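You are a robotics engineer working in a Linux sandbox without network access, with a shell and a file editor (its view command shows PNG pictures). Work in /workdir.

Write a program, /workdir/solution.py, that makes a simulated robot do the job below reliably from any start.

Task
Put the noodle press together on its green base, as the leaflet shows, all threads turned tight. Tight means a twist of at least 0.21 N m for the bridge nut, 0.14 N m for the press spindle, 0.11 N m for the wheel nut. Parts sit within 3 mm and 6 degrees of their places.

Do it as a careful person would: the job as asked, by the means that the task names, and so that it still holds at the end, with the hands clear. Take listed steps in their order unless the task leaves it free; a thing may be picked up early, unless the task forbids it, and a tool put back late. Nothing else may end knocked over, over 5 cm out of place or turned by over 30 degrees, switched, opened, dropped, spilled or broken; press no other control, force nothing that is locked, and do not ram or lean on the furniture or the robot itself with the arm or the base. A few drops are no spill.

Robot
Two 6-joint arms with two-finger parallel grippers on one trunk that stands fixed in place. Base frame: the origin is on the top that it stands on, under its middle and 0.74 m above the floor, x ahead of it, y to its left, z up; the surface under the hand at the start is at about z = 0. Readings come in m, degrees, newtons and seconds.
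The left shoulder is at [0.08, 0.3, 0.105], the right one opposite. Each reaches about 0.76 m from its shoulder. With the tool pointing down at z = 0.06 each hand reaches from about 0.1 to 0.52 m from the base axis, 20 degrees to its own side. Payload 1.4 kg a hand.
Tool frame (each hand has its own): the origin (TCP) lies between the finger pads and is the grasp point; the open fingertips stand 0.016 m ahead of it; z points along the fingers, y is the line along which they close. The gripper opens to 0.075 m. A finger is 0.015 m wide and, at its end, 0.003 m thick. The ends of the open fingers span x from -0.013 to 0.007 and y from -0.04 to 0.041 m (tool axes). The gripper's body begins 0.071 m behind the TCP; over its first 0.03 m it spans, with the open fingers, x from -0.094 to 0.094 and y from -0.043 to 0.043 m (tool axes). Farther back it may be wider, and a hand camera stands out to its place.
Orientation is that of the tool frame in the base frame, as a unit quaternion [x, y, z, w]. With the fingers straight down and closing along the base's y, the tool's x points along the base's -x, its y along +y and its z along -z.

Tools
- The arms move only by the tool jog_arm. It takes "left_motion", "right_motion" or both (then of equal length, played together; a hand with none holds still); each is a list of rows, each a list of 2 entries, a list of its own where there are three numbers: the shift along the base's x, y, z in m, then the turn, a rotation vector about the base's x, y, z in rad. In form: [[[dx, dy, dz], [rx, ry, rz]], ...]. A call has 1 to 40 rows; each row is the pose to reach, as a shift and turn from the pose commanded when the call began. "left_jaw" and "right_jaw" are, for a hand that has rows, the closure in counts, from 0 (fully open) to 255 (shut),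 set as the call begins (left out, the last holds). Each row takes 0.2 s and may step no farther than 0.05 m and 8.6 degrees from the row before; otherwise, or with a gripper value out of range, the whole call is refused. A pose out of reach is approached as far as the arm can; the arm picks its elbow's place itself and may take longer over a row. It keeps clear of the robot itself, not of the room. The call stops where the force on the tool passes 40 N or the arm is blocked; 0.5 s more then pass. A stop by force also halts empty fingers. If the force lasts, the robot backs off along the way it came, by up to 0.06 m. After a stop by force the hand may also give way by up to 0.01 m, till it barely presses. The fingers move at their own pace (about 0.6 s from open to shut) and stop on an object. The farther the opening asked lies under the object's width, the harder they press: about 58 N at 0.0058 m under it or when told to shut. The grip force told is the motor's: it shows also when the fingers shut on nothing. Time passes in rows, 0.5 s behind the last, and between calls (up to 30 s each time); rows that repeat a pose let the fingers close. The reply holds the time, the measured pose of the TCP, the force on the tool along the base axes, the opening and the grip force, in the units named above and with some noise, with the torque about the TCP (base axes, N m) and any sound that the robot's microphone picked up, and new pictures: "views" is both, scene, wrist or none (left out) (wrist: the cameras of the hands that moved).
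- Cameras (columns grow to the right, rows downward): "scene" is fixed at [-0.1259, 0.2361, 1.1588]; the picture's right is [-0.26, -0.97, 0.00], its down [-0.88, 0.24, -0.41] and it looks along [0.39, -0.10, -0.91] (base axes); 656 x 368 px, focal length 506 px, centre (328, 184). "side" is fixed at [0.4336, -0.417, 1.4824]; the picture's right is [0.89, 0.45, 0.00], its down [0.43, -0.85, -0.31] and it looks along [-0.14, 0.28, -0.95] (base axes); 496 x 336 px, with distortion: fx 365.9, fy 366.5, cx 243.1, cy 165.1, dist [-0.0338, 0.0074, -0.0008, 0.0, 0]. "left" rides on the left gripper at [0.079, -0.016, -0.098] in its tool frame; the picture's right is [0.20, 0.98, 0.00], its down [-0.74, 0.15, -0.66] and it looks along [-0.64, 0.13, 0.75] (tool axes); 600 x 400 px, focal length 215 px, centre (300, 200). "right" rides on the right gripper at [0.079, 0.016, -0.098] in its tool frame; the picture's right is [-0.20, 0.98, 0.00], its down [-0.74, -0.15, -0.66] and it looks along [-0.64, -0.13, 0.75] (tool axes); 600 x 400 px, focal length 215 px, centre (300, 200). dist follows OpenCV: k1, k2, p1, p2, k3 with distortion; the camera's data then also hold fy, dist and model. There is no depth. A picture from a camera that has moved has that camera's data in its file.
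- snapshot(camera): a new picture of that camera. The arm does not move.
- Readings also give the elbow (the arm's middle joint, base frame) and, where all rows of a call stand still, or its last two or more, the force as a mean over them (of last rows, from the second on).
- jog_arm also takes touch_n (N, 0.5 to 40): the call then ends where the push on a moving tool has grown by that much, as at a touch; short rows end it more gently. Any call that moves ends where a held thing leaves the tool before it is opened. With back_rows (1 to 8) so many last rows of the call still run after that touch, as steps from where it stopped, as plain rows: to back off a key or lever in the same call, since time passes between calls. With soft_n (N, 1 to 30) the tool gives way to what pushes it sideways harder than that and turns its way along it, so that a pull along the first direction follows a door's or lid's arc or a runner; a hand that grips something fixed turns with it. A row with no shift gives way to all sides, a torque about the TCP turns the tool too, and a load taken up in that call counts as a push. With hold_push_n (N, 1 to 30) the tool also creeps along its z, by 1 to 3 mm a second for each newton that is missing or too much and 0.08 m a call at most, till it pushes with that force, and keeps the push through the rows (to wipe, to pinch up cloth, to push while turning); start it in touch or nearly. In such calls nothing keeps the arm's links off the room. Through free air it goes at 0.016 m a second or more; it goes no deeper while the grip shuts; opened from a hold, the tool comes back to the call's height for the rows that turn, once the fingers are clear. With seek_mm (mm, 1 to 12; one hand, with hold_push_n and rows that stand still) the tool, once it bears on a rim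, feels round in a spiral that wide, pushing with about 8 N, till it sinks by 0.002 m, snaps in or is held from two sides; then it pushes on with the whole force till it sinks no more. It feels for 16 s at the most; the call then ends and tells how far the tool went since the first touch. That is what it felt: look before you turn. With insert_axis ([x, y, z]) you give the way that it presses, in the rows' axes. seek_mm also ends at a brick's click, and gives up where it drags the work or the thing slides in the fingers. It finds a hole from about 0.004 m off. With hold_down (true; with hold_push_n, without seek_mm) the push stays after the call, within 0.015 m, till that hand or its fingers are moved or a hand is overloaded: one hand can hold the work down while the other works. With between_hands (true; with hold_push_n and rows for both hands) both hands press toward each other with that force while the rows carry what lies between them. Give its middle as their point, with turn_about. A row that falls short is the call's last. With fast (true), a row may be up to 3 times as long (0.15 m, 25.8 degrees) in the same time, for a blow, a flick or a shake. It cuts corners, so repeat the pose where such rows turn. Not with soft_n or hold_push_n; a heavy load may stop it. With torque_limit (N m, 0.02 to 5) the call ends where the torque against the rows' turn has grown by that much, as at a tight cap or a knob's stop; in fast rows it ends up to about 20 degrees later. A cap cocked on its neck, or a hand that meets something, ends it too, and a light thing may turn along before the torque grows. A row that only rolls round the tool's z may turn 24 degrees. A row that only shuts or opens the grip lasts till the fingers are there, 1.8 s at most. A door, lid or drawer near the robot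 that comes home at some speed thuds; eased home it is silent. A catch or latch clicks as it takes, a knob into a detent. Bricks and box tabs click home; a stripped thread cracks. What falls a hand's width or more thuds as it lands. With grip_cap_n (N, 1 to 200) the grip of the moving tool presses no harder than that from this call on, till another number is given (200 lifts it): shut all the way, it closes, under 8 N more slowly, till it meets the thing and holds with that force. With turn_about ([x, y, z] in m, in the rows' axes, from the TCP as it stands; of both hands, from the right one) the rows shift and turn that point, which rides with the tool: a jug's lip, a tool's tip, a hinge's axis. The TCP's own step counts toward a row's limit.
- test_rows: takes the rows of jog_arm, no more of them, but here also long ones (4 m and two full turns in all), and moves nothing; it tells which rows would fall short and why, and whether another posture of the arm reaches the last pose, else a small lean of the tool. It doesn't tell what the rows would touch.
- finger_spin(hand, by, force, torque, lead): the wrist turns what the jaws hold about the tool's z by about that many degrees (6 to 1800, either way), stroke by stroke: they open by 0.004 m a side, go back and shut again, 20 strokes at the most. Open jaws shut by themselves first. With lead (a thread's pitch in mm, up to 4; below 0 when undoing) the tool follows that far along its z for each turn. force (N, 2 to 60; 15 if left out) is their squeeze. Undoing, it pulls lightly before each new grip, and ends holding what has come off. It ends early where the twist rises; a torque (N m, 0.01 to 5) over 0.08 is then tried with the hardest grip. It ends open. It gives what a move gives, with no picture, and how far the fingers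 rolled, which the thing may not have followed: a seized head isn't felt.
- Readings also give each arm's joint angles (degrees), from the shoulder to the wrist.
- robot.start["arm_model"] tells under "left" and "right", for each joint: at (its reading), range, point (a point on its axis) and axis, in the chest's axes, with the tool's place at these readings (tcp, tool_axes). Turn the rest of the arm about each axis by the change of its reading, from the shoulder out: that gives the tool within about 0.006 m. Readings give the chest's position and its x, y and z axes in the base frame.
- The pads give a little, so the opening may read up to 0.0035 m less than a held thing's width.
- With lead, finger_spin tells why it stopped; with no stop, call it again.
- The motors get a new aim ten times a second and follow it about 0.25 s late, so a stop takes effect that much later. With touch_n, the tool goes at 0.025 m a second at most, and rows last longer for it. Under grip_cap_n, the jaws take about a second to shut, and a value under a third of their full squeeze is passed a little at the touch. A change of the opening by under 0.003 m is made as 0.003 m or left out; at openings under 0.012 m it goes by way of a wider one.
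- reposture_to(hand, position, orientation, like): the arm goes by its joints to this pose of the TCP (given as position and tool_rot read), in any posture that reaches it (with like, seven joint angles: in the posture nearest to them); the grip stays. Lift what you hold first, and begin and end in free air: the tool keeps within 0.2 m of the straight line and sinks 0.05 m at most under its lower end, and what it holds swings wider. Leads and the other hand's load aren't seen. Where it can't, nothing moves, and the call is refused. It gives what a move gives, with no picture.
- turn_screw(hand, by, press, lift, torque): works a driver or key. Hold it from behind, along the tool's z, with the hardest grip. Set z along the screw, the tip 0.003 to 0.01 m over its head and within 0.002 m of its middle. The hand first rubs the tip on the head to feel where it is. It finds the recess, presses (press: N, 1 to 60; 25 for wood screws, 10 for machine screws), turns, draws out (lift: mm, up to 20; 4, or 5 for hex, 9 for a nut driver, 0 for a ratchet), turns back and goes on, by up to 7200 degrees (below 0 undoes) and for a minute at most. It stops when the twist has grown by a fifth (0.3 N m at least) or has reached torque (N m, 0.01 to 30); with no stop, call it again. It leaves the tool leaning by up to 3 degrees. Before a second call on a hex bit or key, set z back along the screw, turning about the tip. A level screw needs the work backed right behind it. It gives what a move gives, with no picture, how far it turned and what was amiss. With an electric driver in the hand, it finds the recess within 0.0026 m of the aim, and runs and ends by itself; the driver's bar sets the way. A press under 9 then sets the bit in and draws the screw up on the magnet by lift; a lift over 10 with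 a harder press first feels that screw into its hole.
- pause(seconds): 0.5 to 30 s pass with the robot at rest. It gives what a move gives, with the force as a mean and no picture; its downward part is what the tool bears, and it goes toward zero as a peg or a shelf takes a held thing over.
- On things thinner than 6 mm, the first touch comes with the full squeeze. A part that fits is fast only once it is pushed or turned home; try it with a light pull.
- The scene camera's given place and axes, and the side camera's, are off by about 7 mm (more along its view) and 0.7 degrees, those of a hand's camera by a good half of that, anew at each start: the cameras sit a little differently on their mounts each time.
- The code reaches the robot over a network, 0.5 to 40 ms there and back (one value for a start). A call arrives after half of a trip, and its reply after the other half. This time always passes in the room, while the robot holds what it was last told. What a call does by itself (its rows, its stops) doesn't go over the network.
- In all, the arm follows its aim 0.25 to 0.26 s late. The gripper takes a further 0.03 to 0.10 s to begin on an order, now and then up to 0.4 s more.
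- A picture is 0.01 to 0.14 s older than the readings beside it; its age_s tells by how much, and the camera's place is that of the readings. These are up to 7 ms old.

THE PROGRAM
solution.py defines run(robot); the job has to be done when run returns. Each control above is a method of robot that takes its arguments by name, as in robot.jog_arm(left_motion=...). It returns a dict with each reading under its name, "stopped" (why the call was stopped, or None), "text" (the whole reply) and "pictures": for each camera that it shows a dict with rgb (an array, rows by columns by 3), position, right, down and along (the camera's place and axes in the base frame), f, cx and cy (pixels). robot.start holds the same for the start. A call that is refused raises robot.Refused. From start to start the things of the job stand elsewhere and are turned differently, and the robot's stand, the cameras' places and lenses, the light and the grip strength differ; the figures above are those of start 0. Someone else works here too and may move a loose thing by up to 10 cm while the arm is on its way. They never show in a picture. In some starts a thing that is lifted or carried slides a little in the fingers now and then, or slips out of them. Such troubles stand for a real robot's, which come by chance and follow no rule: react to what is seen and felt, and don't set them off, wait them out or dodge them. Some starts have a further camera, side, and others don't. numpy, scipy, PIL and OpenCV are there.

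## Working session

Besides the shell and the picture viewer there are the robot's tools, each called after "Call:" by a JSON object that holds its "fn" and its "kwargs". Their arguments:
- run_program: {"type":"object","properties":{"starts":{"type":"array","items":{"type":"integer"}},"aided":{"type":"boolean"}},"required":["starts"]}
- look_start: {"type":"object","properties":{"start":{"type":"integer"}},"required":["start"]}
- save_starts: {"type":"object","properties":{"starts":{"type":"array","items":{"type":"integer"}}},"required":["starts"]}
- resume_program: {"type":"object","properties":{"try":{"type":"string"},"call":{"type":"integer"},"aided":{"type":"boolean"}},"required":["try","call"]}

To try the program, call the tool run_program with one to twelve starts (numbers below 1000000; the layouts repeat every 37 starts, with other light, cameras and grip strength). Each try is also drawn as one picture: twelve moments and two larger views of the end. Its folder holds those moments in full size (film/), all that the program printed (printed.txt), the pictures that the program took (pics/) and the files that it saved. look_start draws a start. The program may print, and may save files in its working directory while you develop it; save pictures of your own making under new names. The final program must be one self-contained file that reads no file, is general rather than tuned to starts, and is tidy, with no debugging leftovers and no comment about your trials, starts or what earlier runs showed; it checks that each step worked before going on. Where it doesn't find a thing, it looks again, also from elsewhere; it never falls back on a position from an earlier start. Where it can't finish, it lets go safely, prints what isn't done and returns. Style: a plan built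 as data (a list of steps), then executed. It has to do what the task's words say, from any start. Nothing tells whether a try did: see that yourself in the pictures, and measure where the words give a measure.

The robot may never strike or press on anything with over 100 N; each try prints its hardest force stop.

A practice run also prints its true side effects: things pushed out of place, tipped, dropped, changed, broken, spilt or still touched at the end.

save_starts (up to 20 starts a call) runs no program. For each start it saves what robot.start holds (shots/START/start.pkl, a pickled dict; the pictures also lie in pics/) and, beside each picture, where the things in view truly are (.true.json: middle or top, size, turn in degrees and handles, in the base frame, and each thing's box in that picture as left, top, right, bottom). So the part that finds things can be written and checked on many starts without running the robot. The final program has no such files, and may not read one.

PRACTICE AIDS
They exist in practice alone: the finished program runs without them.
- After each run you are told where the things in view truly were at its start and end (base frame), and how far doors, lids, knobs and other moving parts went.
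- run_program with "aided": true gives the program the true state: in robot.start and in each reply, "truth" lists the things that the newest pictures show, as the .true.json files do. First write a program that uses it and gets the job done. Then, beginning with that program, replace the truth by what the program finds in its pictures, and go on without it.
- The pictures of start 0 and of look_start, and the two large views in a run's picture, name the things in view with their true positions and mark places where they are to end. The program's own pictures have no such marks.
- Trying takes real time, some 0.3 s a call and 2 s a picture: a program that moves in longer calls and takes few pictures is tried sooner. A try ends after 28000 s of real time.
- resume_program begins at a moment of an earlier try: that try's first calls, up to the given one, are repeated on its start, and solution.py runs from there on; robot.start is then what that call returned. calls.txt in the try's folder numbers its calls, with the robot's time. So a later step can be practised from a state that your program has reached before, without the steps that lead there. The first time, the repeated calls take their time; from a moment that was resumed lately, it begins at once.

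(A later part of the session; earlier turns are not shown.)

```bash
cd /workdir; sed -n '169,240p' runs/053_start142/notes.txt | cut -c1-260; echo ......; grep -n "STEP 16" runs/053_start145/notes.txt; awk '/STEP 16/{f=1} f' runs/053_start145/notes.txt | head -50 | cut -c1-260
```

```text
STEP 11 press bridge
386 TOW left [0.734 0.257] [0.623 0.303]
390 look l sup 0.87 base -1.00 [-1.  -0.1  0.1 -0.   0.  -0. ] 
392 look l sup 0.81 base -1.00 [ 0.  -0.3  0.  -0.  -0.  -0.1] 
401 FIND
401 STATE find t=703
403 look l sup -1.00 base -1.00 [0. 0. 0. 0. 0. 0.] 
405 look l sup 0.88 base -1.00 [ 0.2 -0.7 -0.   0.   0.  -0.2] 
407 look l sup 0.88 base -1.00 [ 0.1 -0.2  0.   0.   0.  -0.1] 
407 FOUND [0.639 0.27  0.012] [ 0.01 -0.02  1.  ] [([0.639, 0.268, 0.012], 0, [0.0, 0.024], 15.0)]
407 choose left 40 
410 look l sup 0.77 base -1.00 [-0.1 -0.1  0.1 -0.1  0.   0. ] 
412 look l sup 0.70 base -1.00 [-0.8  0.1  0.  -0.1 -0.1 -0. ] 
419 look l sup 0.72 base -1.00 [-0.9  0.   0.4  0.  -1.5 -0.6] 
419 STATE picked 25.6 t=734
424 look lr sup 0.69 base 0.96 [-0.2  0.4  0.1 -0.9  0.2 -0. ] 
426 look lr sup 0.59 base 0.92 [ 0.  -0.1 -0.1  0.2 -0.2 -0.2] 
432 look lr sup 0.58 base 0.92 [ 2.  -0.3 -1.7 -1.9  7.4 -2.6] ALT
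432 FEEL [11.8 28.7] [ 2.5 -3.  20.3] 3 [0.8, 0.5, -0.9] -0.07 25.3 58.2
433 FELT [ 8.5 26. ] [ 4.9 -5.5 17.2] 2 [1.1, 1.2, -2.6] -0.19 25.2 57.8
434 look lr sup 0.58 base 0.88 [ 0.6 -0.  -0.5 -1.5  2.1 -1.6] 
434 FEEL [ 5.8 28.2] [ 4.6 -4.7 17. ] 5 [1.1, 1.2, -2.6] -0.19 25.2 57.8
435 FELT [ 3.3 26.3] [ 6.2 -4.9 14.8] 5 [-0.9, 1.7, -5.9] 0.11 25.2 57.7
436 look lr sup 0.60 base 0.87 [-0.4 -0.1  0.6 -0.6 -1.5 -0.4] 
440 look lr sup 0.59 base 0.83 [ 1.6  0.4 -2.2 -4.3  5.9 -2.7] ALT
440 FEEL [ 1.1 12.2] [ 7.5 -5.9  6.6] 6 [2.3, -3.8, 3.6] 0.55 25.8 57.8
441 FELT [0.8 9.4] [ 5.4 -5.7  5.1] 3 [2.8, -2.5, -1.1] 0.11 25.9 57.6
443 look lr sup 0.59 base 0.79 [-0.7 -0.3  0.7 -2.2 -1.  -2.9] 
443 inserted [ 7.3 -6.1  2.7] 7 [3.5, -4.8, 3.6] 0.39 26.0 58.4
444 look lr sup 0.59 base 0.90 [-0.1 -0.1  0.2  0.1 -0.2 -0.2] 
449 WITHDRAWN True [-3.8  4.5 42.1] 0 [3.6, -2.6, 0.5] 0.03 25.2 58.2
TROUBLE press bridge: it doesn't go in
454 look lr sup 0.03 base 0.53 [-0. -0.  0.  0. -0.  0.] 
456 look lr sup 0.03 base 0.62 [-0. -0.  0. -0.  0.  0.] 
459 look lr sup 0.03 base 0.49 [-0. -0. -0.  0. -0. -0.] 
462 inserted [ 0.3  0.8 -0.9] 0 [0.8, -0.5, -1.6] -0.01 25.2 57.6
463 look lr sup 0.10 base 0.57 [ 0.  0. -0. -0.  0.  0.] 
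470 centred [-0.   1.5 -0.8] [ 0.  -0.4  0.3] [ 0.1 -0.5 -1.6]
474 look lr sup 0.11 base 0.63 [ 0.  -0.2 -0.  -0.   0.  -0. ] 
TROUBLE press bridge: it doesn't sit in its place
478 look lr sup -1.00 base 0.70 [ 0.1 -0.   0.  -0.1  0.  -0. ] 
478 ON BASE False False [0.432 0.136 0.   ] [([0.554, 0.105, 0.055], 92, [0.0, 0.111], 140.0)]
478 FIND
478 STATE find t=844
481 look l sup -1.00 base 0.90 [-0.  0.  0. -0. -0. -0.] 
486 look r sup -1.00 base 0.76 [-0.  0.  0. -0. -0.  0.] 
522 look rrrrrrllllllss sup -1.00 base 0.85 [ 0.1 -0.1 -0.1 -0.   0.   0. ] 
TROUBLE press bridge: it is nowhere to be seen
525 look lr sup -1.00 base 0.79 [-0.  0.  0.  0. -0. -0.] 
525 ON BASE False False [ 0.432  0.136 -0.   ] [([0.554, 0.105, 0.055], 92, [0.0, 0.111], 140.0)]
525 FIND
525 STATE find t=988
529 look l sup -1.00 base 0.76 [ 0. -0.  0.  0. -0. -0.] 
533 look r sup -1.00 base 0.79 [ 0.  0.  0. -0. -0.  0.] 
569 look rrrrrrllllllss sup -1.00 base 0.83 [ 0. -0. -0. -0.  0.  0.] 
TROUBLE press bridge: it is nowhere to be seen
572 look lr sup -1.00 base 0.80 [-0. -0.  0.  0. -0. -0.] 
572 ON BASE False False [ 0.432  0.136 -0.   ] [([0.554, 0.105, 0.055], 92, [0.0, 0.111], 140.0)]
572 FIND
572 STATE find t=1137
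576 look l sup -1.00 base 0.79 [-0. -0.  0.  0.  0. -0.] 
580 look r sup -1.00 base 0.82 [ 0.  0. -0. -0.  0.  0.] 
616 look rrrrrrllllllss sup -1.00 base 0.82 [-0. -0. -0. -0.  0.  0.] 
TROUBLE press bridge: it is nowhere to be seen
619 look lr sup -1.00 base 0.79 [-0. -0.  0.  0. -0. -0.] 
619 ON BASE False False [ 0.432  0.136 -0.   ] [([0.554, 0.105, 0.055], 92, [0.0, 0.111], 140.0)]
619 FIND
619 STATE find t=1286
623 look l sup -1.00 base 0.83 [-0. -0.  0. -0.  0. -0.] 
625 look l sup 0.00 base 0.56 [-0.1  0.  -0.   0.  -0.   0. ] 
627 look l sup -1.00 base 0.50 [-0.  0. -0.  0. -0.  0.] 
TROUBLE press bridge: a close look doesn't show it
......
380:STEP 16 wheel nut
STEP 16 wheel nut
1076 choose right -20 [ 0.18 -0.48]
1079 look r sup 1.00 base 0.75 [-1.   0.1 -0.  -0.  -0.   0.1] 
1080 !! right hand out of reach, approached as far as the arm can: row 3 (row 3: the arm would meet the robot's body; short by 0.013 m and 0.0 degrees)
1081 look r sup 0.97 base 0.71 [-0.1 -0.   0.1  0.   0.  -0.1] 
1082 !! right hand out of reach, approached as far as the arm can: row 1 (row 1: the arm would meet the robot's body; short by 0.005 m and 0.0 degrees)
1083 !! right hand out of reach, approached as far as the arm can: row 2 (row 2: the arm would meet the robot's body; short by 0.013 m and 0.0 degrees)
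1084 !! right hand out of reach, approached as far as the arm can: row 1 (row 1: the arm would meet the robot's body; short by 0.005 m and 0.0 degrees)
1085 !! right hand out of reach, approached as far as the arm can: row 1 (row 1: the arm would meet the robot's body; short by 0.004 m and 0.0 degrees)
1086 !! right hand out of reach, approached as far as the arm can: row 1 (row 1: the arm would meet the robot's body; short by 0.005 m and 0.0 degrees)
1090 look r sup 1.00 base 0.83 [ 0.   0.1 -0.  -0.  -0.1  0.1] 
TROUBLE wheel nut: the fingers didn't get it
1093 choose right -20 [ 0.18 -0.48]
1096 look r sup 1.00 base 0.76 [-0.2 -0.1  0.  -0.   0.  -0. ] 
1097 !! right hand out of reach, approached as far as the arm can: row 2 (row 2: the arm would meet the robot's body; short by 0.013 m and 0.0 degrees)
1098 look r sup 1.00 base 0.74 [-0.1  0.1  0.   0.   0.  -0.1] 
1099 !! right hand out of reach, approached as far as the arm can: row 1 (row 1: the arm would meet the robot's body; short by 0.004 m and 0.0 degrees)
1100 !! right hand out of reach, approached as far as the arm can: row 1 (row 1: the arm would meet the robot's body; short by 0.004 m and 0.0 degrees)
1101 !! right hand out of reach, approached as far as the arm can: row 1 (row 1: the arm would meet the robot's body; short by 0.005 m and 0.0 degrees)
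1102 !! right hand out of reach, approached as far as the arm can: row 1 (row 1: the arm would meet the robot's body; short by 0.004 m and 0.0 degrees)
1103 !! right hand out of reach, approached as far as the arm can: row 1 (row 1: the arm would meet the robot's body; short by 0.004 m and 0.0 degrees)
1107 look r sup 1.00 base 0.88 [ 0.1 -0.1 -0.  -0.  -0.   0.1] 
TROUBLE wheel nut: the fingers didn't get it
1110 choose right -20 [ 0.18 -0.48]
1113 look r sup 0.94 base 0.73 [ 0.1  0.3  0.  -0.  -0.   0. ] 
1114 !! right hand out of reach, approached as far as the arm can: row 2 (row 2: the arm would meet the robot's body; short by 0.011 m and 0.0 degrees)
1115 look r sup 1.00 base 0.74 [-0.1 -0.   0.   0.   0.  -0.1] 
1116 !! right hand out of reach, approached as far as the arm can: row 2 (row 2: the arm would meet the robot's body; short by 0.012 m and 0.0 degrees)
1117 !! right hand out of reach, approached as far as the arm can: row 1 (row 1: the arm would meet the robot's body; short by 0.006 m and 0.0 degrees)
1118 !! right hand out of reach, approached as far as the arm can: row 1 (row 1: the arm would meet the robot's body; short by 0.006 m and 0.0 degrees)
1119 !! right hand out of reach, approached as far as the arm can: row 1 (row 1: the arm would meet the robot's body; short by 0.006 m and 0.0 degrees)
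1120 !! right hand out of reach, approached as far as the arm can: row 1 (row 1: the arm would meet the robot's body; short by 0.006 m and 0.0 degrees)
1124 look r sup 1.00 base 0.87 [-0.1 -0.2 -0.  -0.  -0.1  0.1] 
TROUBLE wheel nut: the fingers didn't get it
1127 choose right -20 [ 0.18 -0.48]
1130 look r sup 0.97 base 0.75 [-0.1  0.3  0.   0.   0.  -0. ] 
1131 !! right hand out of reach, approached as far as the arm can: row 2 (row 2: the arm would meet the robot's body; short by 0.008 m and 0.0 degrees)
1132 look r sup 1.00 base 0.75 [ 0.2  0.   0.   0.   0.  -0.1] 
1133 !! right hand out of reach, approached as far as the arm can: row 1 (row 1: the arm would meet the robot's body; short by 0.006 m and 0.0 degrees)
1134 !! right hand out of reach, approached as far as the arm can: row 1 (row 1: the arm would meet the robot's body; short by 0.005 m and 0.0 degrees)
1135 !! right hand out of reach, approached as far as the arm can: row 1 (row 1: the arm would meet the robot's body; short by 0.005 m and 0.0 degrees)
1136 !! right hand out of reach, approached as far as the arm can: row 1 (row 1: the arm would meet the robot's body; short by 0.006 m and 0.0 degrees)
1137 !! right hand out of reach, approached as far as the arm can: row 1 (row 1: the arm would meet the robot's body; short by 0.005 m and 0.0 degrees)
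1141 look r sup 1.00 base 0.85 [-0.2 -0.3 -0.   0.  -0.1  0.1] 
TROUBLE wheel nut: the fingers didn't get it
1144 choose right -20 [ 0.18 -0.48]
1147 look r sup 1.00 base 0.74 [-0.2 -0.1  0.   0.   0.  -0. ] 
1148 !! right hand out of reach, approached as far as the arm can: row 2 (row 2: the arm would meet the robot's body; short by 0.011 m and 0.0 degrees)
1149 look r sup 0.97 base 0.72 [ 0.2  0.4  0.  -0.   0.  -0. ] 
1150 !! right hand out of reach, approached as far as the arm can: row 1 (row 1: the arm would meet the robot's body; short by 0.006 m and 0.0 degrees)
```

```bash
cd /workdir; cat src/65_berth.py
```

```text
# ---------------------------------------------------------------- seating and screwing

class Berth:
    """An arm's work on a thing at its seat, which is entered from some height above it.

    Where the hand has no room to go all the way, the thing may be left to slide the rest, up to a limit.
    """

    def __init__(self, arm, thing, seat, entry, turning, slide=0.0):
        self.world, self.arm, self.thing, self.seat, self.entry = arm.world, arm, thing, seat, entry
        self.holes = np.array([(piece.x, 0, 0) for piece in SHAPES[thing.kind] if piece.colour == "hole"] or [(0, 0, 0)])
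        self.yaw = self.stroke = 0.0
        yaws = yaw_of(symmetries(None, 72) if turning else symmetries(thing.kind))
        space = Space(self.world, arm.hand, arm.hold.opening, None, [thing], mirrored(OTHER[arm.hand], PARK))
        rests = np.arange(0, slide + MM, 0.008)
        rates = np.array([comfort(space, self.tool(rest, yaws), entry + 0.022 - rest, turning) for rest in rests])
        if rates.max() < 0:
            raise BadGrip("it can't be set down as it is held")
        self.rest, rates = next((rest, row) for rest, row in zip(rests, rates) if row.max() > 0)
        self.yaw, free = yaws[rates.argmax()], np.roll(rates > 0, -rates.argmax())
        if turning:
            ahead, behind = free.argmin() - 1, free[::-1].argmin()
            self.yaw, self.stroke = self.yaw + ahead * 5 * DEG, min(ahead + behind, 27) * 5 * DEG

    @property
    def grip(self):
        """The tool's pose in the thing's frame."""
        return inverse(self.world.local(self.thing)) if self.thing.holder else self.arm.hold.pose

    def tool(self, height, yaw=0.0):
        """The tool's pose that has the thing at this height over its seat."""
        return shift(z=height) @ self.seat() @ turn(2, self.yaw + yaw) @ self.grip

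    @property
    def offset(self):
        return (self.arm.pose @ inverse(self.grip) - self.seat())[:3, 3]

    @property
    def heights(self):
        """How high over the seat the thing's holes are, or its middle."""
        return carry(inverse(self.seat()) @ self.arm.pose @ inverse(self.grip), self.holes) @ self.seat()[2, :3]

    def is_down(self, height):
        """Whether the thing has got to this height; deep in, it may stay a little higher for drooping in the fingers."""
        return self.heights.max() < height + np.clip(0.4 * (self.entry - height), 0.0035, 0.0055)

    @property
    def swung(self):
        return yaw_of(self.arm.pose @ inverse(self.tool(0)))

    def postures(self):
        """Postures that span the arm's work here."""
        heights, yaws = np.meshgrid(np.linspace(0, self.entry + 0.03, 4), np.linspace(0, -self.stroke, int(3 * self.stroke) + 1))
        return self.arm.joints(self.tool(heights.ravel(), yaws.ravel()))

    @property
    def is_guided(self):
        """Whether the thing is well on a single rod, on which it may have pivoted in the fingers."""
        return len(self.holes) == 1 and self.entry > 0.1 and self.offset[2] < self.entry - 0.006

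    @property
    def askew(self):
        """The turn that brings the hand upright."""
        return step_between(self.arm.pose, self.tool(0))[3:]

    def shove(self, up):
        """Moves the thing up or down and toward the seat's axis; one with two holes is also straightened."""
        aside = (self.arm.pose - self.tool(0))[:2, 3] if self.is_guided else self.offset[:2]
        self.arm.nudge(np.r_[-0.7 * aside, up, 0.6 * self.askew * (len(self.holes) > 1)])

    def sink(self, height, within):
        """Lowers the thing toward a height, gently; tells whether it got there."""
        for _ in range(int(max(self.offset[2] - height, 0) / 0.04) + 4):
            way = self.offset[2] - height
            if way < within:
                return True
            self.shove(-min(way - 0.005, 0.04) if way > 0.016 else -way - 0.5 * MM)
            pressed = self.arm.read("force")[2] > (5.5 if len(self.holes) == 1 else 2.5)
            if pressed or (self.is_guided and length(self.askew) > 6 * DEG):
                break
        return self.offset[2] < height + within

    def straighten(self, up):
        """Stops pressing, and brings the thing upright onto the seat's axis, so much higher."""
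        self.arm.relax()
        self.arm.settle(self.tool(self.offset[2] + up), 0.9 * MM, 3)

    def feel(self):
        """Feels for the way in: round in a spiral, or by swaying the thing about the lower of its holes."""
        arm, beat = self.arm, np.linspace(0, 2 * np.pi, 25)[1:]
        if len(self.holes) == 1:
            self.straighten(0.002)
            arm.stay(hold_push_n=6, seek_mm=5, insert_axis=[0, 0, -1], pressing=False)
            arm.ease_off()
            if self.is_guided and self.offset[2] > 0.02:
                self.straighten(0)
        else:
            pivot = self.world.pose(self.thing) @ shift(*self.holes[self.heights.argmin()])
            sway = pivot @ shift(0.003 * np.sin(3 * beat)) @ turn(2, 2.5 * DEG * np.sin(beat)) @ inverse(pivot)
            arm.follow(arm.joints(sway @ arm.aimed_pose), pressing=True)

    def insert(self, height, look):
        """Lowers the thing through the entry to a height, feeling for the way in where it is held up."""
        for goal, within in ((max(self.entry - 0.008, height), 0.002), (height, 0.001)):
            for tries_left in range(2 if self.entry > 0.1 or len(self.holes) > 1 else 1, -1, -1):
                if not self.sink(goal, within) or (len(self.holes) > 1 and goal > height):
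                    look()
                if self.is_down(goal + MM * (goal > height)):
                    break
                if not tries_left:
                    raise Trouble("it doesn't go in")
                self.feel()

    def way_to(self, place):
        """How far (x, y) the thing's middle has to go to be at a place."""
        return (middle_of(self.thing.kind, place) - middle_of(self.thing.kind, self.world.pose(self.thing)))[:2]

    def centre(self, place):
        """Shifts the seated thing right onto its place, so that the play of stacked parts doesn't add up."""
        if self.thing.holder and length(self.way_to(place)) > 0.5 * MM:
            goal = shift(*np.clip(self.way_to(place), -0.002, 0.002), 0.3 * MM) @ self.arm.pose
            self.arm.relax()
            self.arm.settle(goal, 0.45 * MM, 6)

    def regrip(self):
        """Comes down on the seated thing again, and takes hold of it."""
        arm, pose = self.arm, self.world.pose(self.thing)
        spin = turn(2, yaw_of(inverse(pose) @ self.seat()) + self.yaw)
        arm.glide(pose @ spin @ self.grip)
        if arm.settle(pose @ spin @ self.grip, 0.9 * MM) < 0.002 and arm.grasp():
            arm.attach(self.thing, spin)

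    def withdraw(self):
        """Lifts the thing off again; tells whether it came free."""
        for _ in range(24):
            if self.heights.min() > self.entry + 0.006:
                return True
            self.shove(0.014)
            if self.arm.read("force")[2] < -9:
                break
        return False

    def swing(self, start, end, height, speed, push=0.0, **options):
        """Swings the tool about the seat's axis, once the jaws have done as told; tells whether it got round."""
        arm = self.arm
        q = arm.joints(self.tool(height, np.linspace(start, end, 40)))
        return arm.follow(np.vstack([arm.aim, paced(arm.hand, np.vstack([arm.aim, q + arm.strain(q, push)]), speed)]), **options)

    def key(self):
        """Turns the thing on the end of a hexagon till it drops over it."""
        for yaw in np.arange(4 * DEG, min(self.stroke, 80 * DEG), 4 * DEG):
            if self.offset[2] < 0.004:
                break
            self.arm.follow(self.arm.joints(self.tool(self.offset[2], -yaw))[None], push=3, pressing=True)
        self.sink(0, 0.001)

    def start_thread(self):
        """Turns the thing into its thread, and tries with a light pull that it has caught."""
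        height = self.offset[2]
        self.swing(0, -self.stroke, height, 0.7, push=4.5, pressing=True)
        pressed = self.offset[2]
        self.arm.relax(push=-3)
        if self.offset[2] > min(height + 0.004, pressed + 0.003):
            raise Trouble("the thread has not caught")

    def tighten(self, height, torque):
        """Turns the thing stroke by stroke till it bears more than the torque.

        The fingers' squeeze limits the torque.  As they would slip off in a long stroke, the
        strokes are short once the thread resists.
        """
        arm, idle, twists, turned = self.arm, [0.04], [], 0.0
        angle, squeeze = self.stroke, 30.0
        while len(twists) < 14 and turned < 20 * np.pi:
            limit = {"torque_limit": 0.05 + 0.5 * torque} if angle == self.stroke else {}
            whole = self.swing(0, -angle, height, 0.8, pressing=True, opening=0, grip_cap_n=min(squeeze, 200), **limit)
            if abs(arm.opening - arm.hold.width) > 0.004:
                raise Trouble("the fingers slipped off it")
            twist = (arm.read("torque")[2] - np.median(idle)) * whole
            if whole and twist < 0.06:
                idle.append(arm.read("torque")[2])
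                angle = self.stroke
            else:
                twists.append(twist)
                angle, squeeze = 20 * DEG, squeeze * (1.25 if twist < torque + 0.12 and not limit else 1)
            turned -= self.swung
            if sum(twist > torque + 0.05 for twist in twists) >= 2 and len(twists) >= 4:
                return
            height = max(height + self.swung / (2 * np.pi) * MM, 1.5 * MM)
            self.swing(self.swung, 0, height, 1.0, opening=arm.hold.width + 0.012)
            arm.settle(self.tool(height), 1.8 * MM, 2)
        if max(twists, default=0) < torque + 0.03:
            raise Trouble("it doesn't get tight")
```

```bash
cd /workdir; cat src/60_plan.py
```

```text
# ---------------------------------------------------------------- choosing hand and grip

Hold = namedtuple("Hold", "pose width opening merit pinched")
Transfer = namedtuple("Transfer", "hand hold spin goal towed", defaults=[False])


def holds(width, opening, low, tilts, radius=0.0, azimuths=(0,), merit=0.0, flat=False):
    """Ways to hold a thing (mm, degrees), with the best tilt first.

    The fingertips reach down to low.  They close on the thing's axis, or on a wall at that radius.
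    """
    found = []
    for (rank, tilt), azimuth, side in product(enumerate(tilts), azimuths, (1, -1) if radius else (1,)):
        tool = turn(1, np.pi - tilt * DEG) @ shift(z=-6 * MM)
        depth = -carry(tool, FINGER[2:5] * MM)[:, 2].min()
        middle = turn(2, azimuth * DEG) @ shift(0, side * radius * MM, low * MM + depth)
        pinched = carry(middle, np.array([(0, 0, 1), (0, 0, -1), (1, 0, 0), (-1, 0, 0)][:4 if flat or radius else 2]) * 8 * MM)
        found.append(Hold(middle @ tool, width * MM, opening * MM, merit - 0.08 * rank, pinched))
    return found


def hooks(x, y, z, tilts, azimuths, rolls):
    """Ways to put the lowest point of the shut fingertips on a point of a thing (mm, degrees)."""
    return [Hold(shift(x * MM, y * MM, z * MM) @ turn(2, azimuth * DEG) @ turn(1, np.pi - tilt * DEG) @ turn(2, roll * DEG)
                 @ shift(-7 * MM * np.cos(roll * DEG), 0, -13.5 * MM), 0.0, 0.0, 0.0, None)
            for tilt, azimuth, roll in product(tilts, azimuths, rolls)]


def slanted(straight, height, slants):
    """Holds that lean toward one finger's side, about a point of the thing's axis (mm, degrees)."""
    return [hold._replace(pose=shift(z=height * MM) @ turn(0, slant * DEG) @ shift(z=-height * MM) @ hold.pose)
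            for hold, slant in product(straight, slants)]


@lru_cache(None)
def flank_holds(kind, tilts=(48, -42, 58, -56, 138, -132, 124, -120, 90, -90), play=12):
    """Ways to hold a round thing across its axis that keep the fingertips off the table however it rests."""
    width, top, found = HOLDS[kind][0].width, height_of(kind), []
    half = np.array([width / 2, 0, top / 2])
    for tilt, share in product(tilts, (0.5, 0.25, 0.75)[:3 if top > 0.04 else 1]):
        tool = shift(z=share * top) @ turn(1, np.pi - tilt * DEG) @ shift(z=-6 * MM)
        ahead = np.sign(tool[:3, 2].round(3))
        too_far = ((carry(tool, FINGER[2:5] * MM) - half * UP) * ahead).max(0) - half + 3.5 * MM
        found.append(Hold(shift(*-ahead * too_far.clip(0)) @ tool, width, min(width + play * MM, FULL_OPENING),
                          -abs(share - 0.5), (share * top + np.array([[8], [-8]]) * MM) * UP))
    return found


def fallen_holds(kind):
    """Ways to hold a round thing that has fallen over: across its axis or, if it is short, from end to end."""
    top = height_of(kind)
    middle = shift(z=top / 2) @ turn(0, np.array([90, -90]) * DEG) @ shift(z=-max(6 * MM, 0.018 - HOLDS[kind][0].width / 2))
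    pinched = np.array([(1, 0, 0), (-1, 0, 0), (0, 1, 0), (0, -1, 0)]) * 8 * MM + top / 2 * UP
    return flank_holds(kind) + [Hold(pose, top, top + 0.012, -0.3, pinched) for pose in middle if top + 0.012 < FULL_OPENING]


def moved(frame, given):
    """Holds that are given in some frame on the thing."""
    return [hold._replace(pose=frame @ hold.pose, pinched=carry(frame, hold.pinched)) for hold in given]


def lying_tows(kind):
    """Ways to grip a slender lying thing at a slant, from far off."""
    if height_of(kind) < 1.5 * HOLDS[kind][0].width:
        return []
    return [tow for hold in flank_holds(kind, (55, -55, 48, -48, 125, -125, 132, -132), 36)[::3]
            for tow in slanted([hold], height_of(kind) / 2 / MM, (25, -25, 42, -42))]


HOLDS = {
    "drip pan": holds(2.4, 18, 6, (15, 0, 30, -15, 45), radius=50.4),
    "noodle sieve": holds(2.6, 18, 15, (15, 0, 30, -15, 45), radius=46),
    "short pillar": holds(23, 40, 34, (61, 58, 64, 40, 20, 0, -20)),
    "tall pillar": holds(23, 40, 48, (45, 55, 35, 65, 20, 0, -20)),
    "barrel yoke": holds(67, 75, 2.5, (30, 40, 20, 0, -20), azimuths=(42, -42, 0)),
    "noodle die": holds(54.6, 68, 6.5, (15, 30, 0, 45, -20)),
    "dough barrel": holds(53, 72, 28, (30, 45, 15, 0, 55, -20)),
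    "wooden plunger": holds(40, 58, 63, (35, 45, 25, 60, 10, -10)),
    "thrust pad": holds(19.4, 34, 9.5, (30, 40, 20, 50, 0, -20)),
    "press bridge": holds(30, 48, 3, (30, 40, 20, 0, -20), flat=True)
    + holds(26, 44, 16, (30, 40, 50, 20, 0), azimuths=(30, 60, 90, -30, -60), merit=-0.4),
    "bridge nut": holds(28, 44, 4, (42, 35, 46, 25, 0, -20)),
    "press spindle": holds(26, 42, 31, (65, 55, 75, 45, 90, 35, 105, -60, -45, -75, -90, 120, 132)),
    "hand wheel": holds(9.5, 22, 2.5, (35, 42, 25, 0, -20), radius=40.7),
    "wheel nut": holds(24, 40, 3, (42, 35, 46, 25, 0, -20)),
}
# Ways to hold a bar that has landed upside down or on its side, such that the other hand can take it over.
UNDERHOLDS = {
    "barrel yoke": moved(attitudes("barrel yoke")[2], holds(67, 75, 7, (30, 40, 20, 0, -20), azimuths=(42, -42))),
    "press bridge": moved(attitudes("press bridge")[2], holds(30, 48, 13, (30, 40, 20, 0, -20), flat=True))
    + moved(attitudes("press bridge")[1] @ shift(-0.05, 0.005), holds(13.4, 44, 16, (30, 40, 15, 0, -15), flat=True))
    + moved(attitudes("press bridge")[1] @ shift(0.05, 0.005), holds(13.4, 44, 16, (30, 40, 15, 0, -15), azimuths=[180], flat=True)),
}
# Ways to drag a thing that is out of reach of the holds: by a hole, by the rim, or gripped at a slant.
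TOWS = {
    "barrel yoke": hooks(-ROD_X, 0, 7, (40, 44), range(-90, 91, 15), [0]),
    "press bridge": hooks(-ROD_X, 0, 11, (40, 44), range(-90, 91, 15), [0]),
    "hand wheel": hooks(-21, -12, 7, (46, 52, 58), (10, 20, 30, 40, 50), (90, -90)),
    "bridge nut": slanted(holds(28, 42, 9, (-20, 0, -32)), 12, (16, -16)),
    "wheel nut": slanted(holds(24, 38, 8, (-20, 0, -32)), 10, (16, -16)),
}
FOLDS = {"barrel yoke": 2, "press bridge": 2, "hand wheel": 6}
PARK = np.array([50, -25, 92, 70, 0, 0]) * DEG


def mirrored(hand, q):
    """A posture given for the left arm, for either arm."""
    return q * [SIDE[hand], 1, 1, 1, SIDE[hand], SIDE[hand]]


def hover(kind):
    """How far over its grip a hand is clear of a thing's top."""
    return max(0.05, 0.8 * height_of(kind))


def lift_for(world, thing):
    """How far a thing must go straight up to be free, also of a rod that it sits on."""
    pose = inverse(world.pose(world.the("base"))) @ world.pose(thing)
    rods = carry(inverse(pose), np.array([(x * MM, 0, pose[2, 3] + 0.005) for x in (ROD_X, -ROD_X)]))
    on_rod = piece_distance(SHAPES[thing.kind][0], rods).min() < 0.006
    return max(hover(thing.kind), on_rod * (0.225 - pose[2, 3]))


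def symmetries(kind, steps=36):
    count = FOLDS.get(kind, steps)
    return turn(2, np.arange(count) * 2 * np.pi / count)


def comfort(space, tools, rise, turning=False, slant=0.3):
    """How well the tool takes each pose and moves straight up from it, with a liking for much room and a straight wrist.

    Poses at which the fingers' line of closing slants more than allowed are out of the question.
    So is turning with the wrist bent almost square, where its axes line up.
    """
    ease = np.where(np.abs(tools[..., 2, 1]) < slant, 1.0, 0.0)
    if turning:
        ease *= np.abs(space.joints(tools)[..., 4]) < 72 * DEG
    for height in np.roll(np.linspace(0, rise, int(rise / 0.04) + 2), 1):
        ease[ease > 0] = np.minimum(ease[ease > 0], space.ease(shift(z=height) @ tools[ease > 0]))
    q = space.joints(shift(z=0.02) @ tools[ease > 0])
    balls = np.hstack([place_balls(shift(*-arm_root(hand)[:2]) @ tools[ease > 0], HAND_HULL) for hand in SIDE])
    from_foot = (piece_distance(SHAPES["foot plate"][0], balls) - balls[..., 3]).min(-1)
    ease[ease > 0] += 0.7 + ramp(from_foot, -0.05, 0.04) + 10 * space.room(q) - 0.25 * q[:, 4] ** 2 - 0.05 * q[:, 5] ** 2
    return np.where(ease > 0, ease, -np.inf)


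class Chooser:
    """Works out who takes a thing how, and whether it must be set down on the way."""

    def __init__(self, world, thing, spent=()):
        kind, upright = thing.kind, world.pose(thing)[2, 2] > 0.7
        self.world, self.thing, self.spent, self.fallen = world, thing, spent, kind in TUMBLING and not upright
        self.options = list(product(SIDE, fallen_holds(kind) if self.fallen else HOLDS[kind]))
        self.tows = TOWS.get(kind, []) if upright else lying_tows(kind)
        self.space = lru_cache(None)(lambda hand, opening: Space(world, hand, opening, None, [thing], mirrored(OTHER[hand], PARK)))
        self.spots, self.merits = self.free_spots(int(self.fallen or kind in LYING))
        self.leaving = lru_cache(None)(lambda i: self.rate_leaving(self.options[i], self.spots))
        self.taking = lru_cache(None)(lambda i: self.rate_spots(self.options[i], self.spots))

    def rate(self, option, poses, rise, spins=None, turning=False):
        """The comfort of a hand and hold, for poses of the thing and each of its symmetries."""
        hand, hold = option
        tools = poses[..., None, :, :] @ (symmetries(self.thing.kind) if spins is None else spins) @ hold.pose
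        return comfort(self.space(hand, hold.opening), tools, rise, turning, 0.3 if self.thing.holder else 0.15) + hold.merit / 2

    def free_spots(self, attitude):
        """Poses on the table with room round them, where the thing hasn't been yet; and how good each is."""
        kind, now = self.thing.kind, self.world.pose(self.thing)
        yaws = np.arange(0, 360 / FOLDS.get(kind, 1), 30) if kind in FOLDS or attitude == 1 else [0]
        x, y, yaw = np.array(list(product(np.arange(0.14, 0.56, 0.04), np.arange(-0.56, 0.57, 0.04), yaws))).T
        spots = shift(x, y) @ turn(2, yaw * DEG) @ attitudes(kind)[attitude]
        room = self.room_at(spots)
        free = (room > 0.014) & (np.abs((inverse(self.world.pose(self.world.the("base"))) @ spots)[:, :2, 3]) < [0.55, 0.33]).all(1)
        for place in self.spent:
            free &= np.hypot(x - place[0], y - place[1]) > 0.03
        return spots[free], 30 * np.minimum(room[free] - 0.03, 0) - length((spots[free] - now)[:, :2, 3])

    def raised(self, option, spots):
        """Where to let go over spots of one attitude: a hand that leans far can't bring a squat thing all the way down."""
        tools = spots.reshape(-1, 1, 4, 4)[:1] @ symmetries(None) @ option[1].pose
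        balls = place_balls(tools, np.vstack([PALM_BALLS, CAMERA_BALLS]))
        lowest = (balls[..., 2] - balls[..., 3]).min(-1).max(initial=-np.inf)
        squat = self.thing.kind in TUMBLING and height_of(self.thing.kind) < 0.025
        return shift(z=np.clip(0.008 - lowest, 0, 0.018 if squat else 0.003)) @ spots

    def rate_spots(self, option, spots):
        return self.rate(option, spots, hover(self.thing.kind), symmetries(self.thing.kind, 12)).max(1)

    def rate_leaving(self, option, spots):
        """How well a hand and hold suit leaving the thing at each spot."""
        raised = self.raised(option, spots)
        return self.rate_spots(option, raised) - 60 * (raised - spots)[:, 2, 3]

    def room_at(self, poses):
        """How far the thing would be from all others at each pose."""
        points, obstacles = carry(poses, body_balls(self.thing.kind)[::2, :3]), self.space("left", 0.0).obstacles
        return np.min([piece_distance(piece._replace(bore=0), carry(into, points)).min(-1)
                       for pieces, into in obstacles for piece in pieces], 0)

    def choose(self, goal, rise, turning, allowed):
        """The next transfer, if there is one: to the goal (then its own goal is None), or to a spot on the table."""
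        now, spins = self.world.pose(self.thing), symmetries(self.thing.kind)
        if self.thing.kind in BARS and now[2, 2] < 0.7:
            hand, hold, spin = self.easiest(UNDERHOLDS[self.thing.kind], now, spins, allowed)
            return Transfer(hand, hold, spin, None) if hand else self.tow(now, spins, allowed) or self.roll(now, allowed)
        takes = np.array([self.rate(option, now, lift_for(self.world, self.thing)) for option in self.options])
        put, ends = self.rate_standing() if self.fallen else (self.rate_goal(goal, rise, turning), [None] * len(takes))
        while takes.max() > 0 and put.max() > 0:
            take = takes.max(1)
            best = (take + put).argmax()
            weakest = min(take[best], put[best])
            relay = weakest < min(1.5, take.max() - 0.3, put.max() - 0.3) and self.relay(take, put, weakest + 0.3)
            if weakest < 0 and not relay:
                break
            best, spot = relay or (best, ends[best])
            (hand, hold), spin = self.options[best], takes[best].argmax()
            if allowed(hand, now @ spins[spin] @ hold.pose):
                return Transfer(hand, hold, spins[spin], spot)
            takes[best, spin] = -np.inf
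        if put.max() < 0:
            raise Trouble("neither hand can reach its place")
        return self.tow(now, spins, allowed) or self.roll(now, allowed)

    def easiest(self, choices, now, spins, allowed):
        """The hand, hold and spin with which the thing is reached best, if there are any."""
        backed, options = shift(z=np.array([[0], [-hover(self.thing.kind)]])), list(product(SIDE, choices))
        eases = [self.space(hand, hold.opening).ease(now @ spins @ hold.pose @ backed).min(0) for hand, hold in options]
        for ease, ((hand, hold), spin) in sorted(zip(np.ravel(eases), product(options, spins)), key=lambda pair: -pair[0]):
            if ease > 0 and allowed(hand, now @ spin @ hold.pose):
                return hand, hold, spin
        return None, None, None

    def roll(self, now, allowed):
        """A transfer that strokes over the thing's top, so that it rolls or slides toward more room or better reach."""
        kind, middle = self.thing.kind, middle_of(self.thing.kind, now)
        half = carry(now, body_balls(kind)[:, :3])[:, 2].max() - middle[2]
        lying = abs(now[2, 2]) < 0.7
        ways = unit(np.cross(UP, now[:3, 2])) * [[1], [-1]] if lying else symmetries(None, 12)[:, :3, 0]
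        awkward = np.min([np.abs(length((middle + 0.025 * ways - arm_root(hand))[:, :2]) - 0.33) for hand in SIDE], 0)
        way = ways[np.argmax(np.minimum(self.room_at(shift(*0.025 * ways.T) @ now), 0.025) - 0.5 * awkward * (awkward > 0.15))]
        top = inverse(now) @ shift(*middle + half * (UP - 0.4 * way))
        strokes = [hold._replace(pose=top @ hold.pose) for hold in hooks(0, 0, 0, (10, 30, 50, 62, 72), range(0, 360, 20), (0, 90, -90))]
        hand, hold, spin = self.easiest(strokes, now, symmetries(None, 1), allowed)
        return hand and Transfer(hand, hold, spin, shift(*way * (0.02 + half)) @ now, True)

    def tow(self, now, spins, allowed):
        """A transfer that drags the thing toward where an arm works best, as far as the way is clear."""
        hand, hold, spin = self.easiest(self.tows, now, spins, allowed)
        if not hand:
            return None
        inward, aside = (working_pose(hand) - now)[:3, 3], np.arange(-60, 61, 15)[:, None] * DEG
        heading, way = np.arctan2(inward[1], inward[0]) + aside, np.arange(0, 0.125, 0.01)
        poses = shift(way * np.cos(heading), way * np.sin(heading)) @ now
        clear = ((self.room_at(poses) > min(self.room_at(now) - MM, 0.016))
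                 & (self.space(hand, hold.opening).ease(poses @ spin @ hold.pose) > 0))
        gain = np.cumprod(clear, 1) * way * np.cos(aside)
        return Transfer(hand, hold, spin, poses.reshape(-1, 4, 4)[gain.argmax()], True)

    def meeting(self, giver):
        """A transfer by which the other hand takes the thing from this arm; its goal is where they meet."""
        kind, taker, grip = self.thing.kind, OTHER[giver.hand], inverse(self.world.local(self.thing))
        poses = tool_pose(giver.hand, mirrored(giver.hand, stock_postures())) @ inverse(grip)
        poses = poses[(length(poses[:, :3, 3] - [0.3, 0, 0.25]) < 0.2)]
        poses = poses[self.room_at(poses) > 0.03]
        backed, fingers = shift(z=np.array([[0], [-hover(kind)]])), place_balls(grip, hand_balls(giver.hand, giver.hold.opening))

        def rate(hand, opening, tools):
            space = self.space(hand, opening)
            q = space.joints(tools)
            return np.where(space.ease(tools @ backed).min(0) > 0.9, 30 * space.room(q) - q[:, 4] ** 2 - 0.3 * q[:, 3] ** 2, -np.inf)

        giving, best = rate(giver.hand, giver.hold.opening, poses @ grip) - 3 * poses[:, 2, 3], (-np.inf, None)
        poses, giving = poses[giving > -np.inf], giving[giving > -np.inf]
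        for hold, spin in product(HOLDS[kind], symmetries(kind)):
            if gaps_between(place_balls(spin @ hold.pose, hand_balls(taker, hold.opening)), fingers).min() > 0.003:
                rates = giving + rate(taker, hold.opening, poses @ spin @ hold.pose) + hold.merit
                if rates.max(initial=-np.inf) > best[0]:
                    best = rates.max(), Transfer(taker, hold, spin, poses[rates.argmax()])
        if not best[1]:
            raise BadGrip("the other hand can't take it over")
        return best[1]

    def rate_goal(self, goal, rise, turning):
        """How well each option suits a goal, at which the thing may have to be turned."""
        spins = symmetries(None if turning else self.thing.kind)
        rates = np.array([self.rate(option, goal, rise, spins, turning) for option in self.options])
        strokes = (rates > 0).sum(1) * 10
        return rates.max(1) + (np.where(strokes >= 70, (strokes - 110) / 60, -np.inf) if turning else 0)

    def rate_standing(self):
        """How well each option suits standing the thing up on the table, and at which spot."""
        spots, merit = self.free_spots(0)
        merit -= 1.5 * length(spots[:, :2, 3] - [0.3, 0])
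        spots, merit = spots[np.argsort(-merit)[:50]], -np.sort(-merit)[:50]
        rates = np.array([self.rate_leaving(option, spots) + merit for option in self.options])
        ends = [self.raised(option, spot) for option, spot in zip(self.options, spots[rates.argmax(1)])]
        return np.where(rates.max(1) > -np.inf, rates.max(1).clip(0.1), -np.inf), ends

    def relay(self, take, put, to_beat):
        """The option and spot for a change of grip, if its weakest part beats that rate."""
        first, second = self.by_spots(take, self.leaving), self.by_spots(put, self.taking)
        weakest = np.minimum(first.max(0), second.max(0))
        total = np.where(weakest > to_beat, first.max(0) + second.max(0) + weakest + self.merits, -np.inf)
        if total.max(initial=-np.inf) == -np.inf:
            return None
        best = first[:, total.argmax()].argmax()
        return best, self.raised(self.options[best], self.spots[total.argmax()])

    def by_spots(self, rates, at_spots):
        """For the best options of each hand, how good a transfer is that has its other end at each spot."""
        table = np.full((len(rates), len(self.spots)), -np.inf)
        for hand in SIDE:
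            for i in [i for i in np.argsort(-rates) if rates[i] > 0 and self.options[i][0] == hand][:4]:
                table[i] = 0.8 * np.minimum(at_spots(i), rates[i]) + 0.1 * (at_spots(i) + rates[i])
        return table

    def spot_for(self, hand, hold):
        """A spot at which to set the thing down as it is held now; near the middle, either hand can take it again."""
        held = hand, hold._replace(pose=inverse(self.world.local(self.thing)))
        for attitude in [1] if self.thing.kind in LYING else [0, 2] if self.thing.kind in BARS else [0, 1]:
            spots, merit = self.free_spots(attitude)
            merit += self.rate_leaving(held, spots) - 2 * length(spots[:, :2, 3] - [0.3, 0])
            if merit.max(initial=-np.inf) > -np.inf:
                return self.raised(held, spots[merit.argmax()])
        raise BadGrip("there is no spot to set it down at")


@lru_cache(None)
def stock_postures():
    low, high = np.array([[-100, -60, 35, -30, -72, -110], [130, 50, 150, 82, 72, 110]]) * DEG
    return np.random.default_rng(0).uniform(low, high, (30000, 6))


def viewpoint(world, space, point, distance, elevation, across=None):
    """A posture from which a hand's camera sees the point well, if possible across a direction."""
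    q = mirrored(space.hand, stock_postures())
    cameras = tool_pose(space.hand, q + space.error[:6]) @ world.mount(space.hand)
    seen, back = carry(inverse(cameras), point[None])[:, 0], cameras[:, :3, 3] - point
    merit = -10 * np.abs(length(back) - distance) - 2.5 * np.abs(np.arcsin(unit(back)[:, 2]) - elevation)
    merit -= 0.6 * joint_travel(q - world.stances[space.hand].q)
    if across is not None:
        merit += 2.5 * np.abs(np.cross(unit(back * [1, 1, 0]), unit(across * [1, 1, 0]))[:, 2])
    framed = (np.abs(seen[:, 0]) < 0.85 * seen[:, 2]) & (np.abs(seen[:, 1] + 0.5 * seen[:, 2]) < 0.2 * seen[:, 2])
    ranked = np.flatnonzero(framed)[np.argsort(-merit[framed])]
    ranked = ranked[space.room(q[ranked]) > 0.03][:60]
    if not len(ranked):
        raise Trouble("there is no place to look from")
    targets = point + np.array(list(product((-0.012, 0.012), (-0.012, 0.012), (0, 0.02))))
    for i in ranked:
        eye = cameras[i, :3, 3]
        hidden = balls_hide(space.robot, eye, targets + 0.06 * unit(back[i]))
        for pieces, into in space.obstacles:
            local = carry(into, np.vstack([eye, targets + 0.04 * unit(back[i])]))
            hidden |= np.any([piece_entry(piece, local[0], local[1:]) < 1 for piece in pieces], 0)
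        merit[i] -= 4 * hidden.mean()
    return q[ranked[merit[ranked].argmax()]]
```

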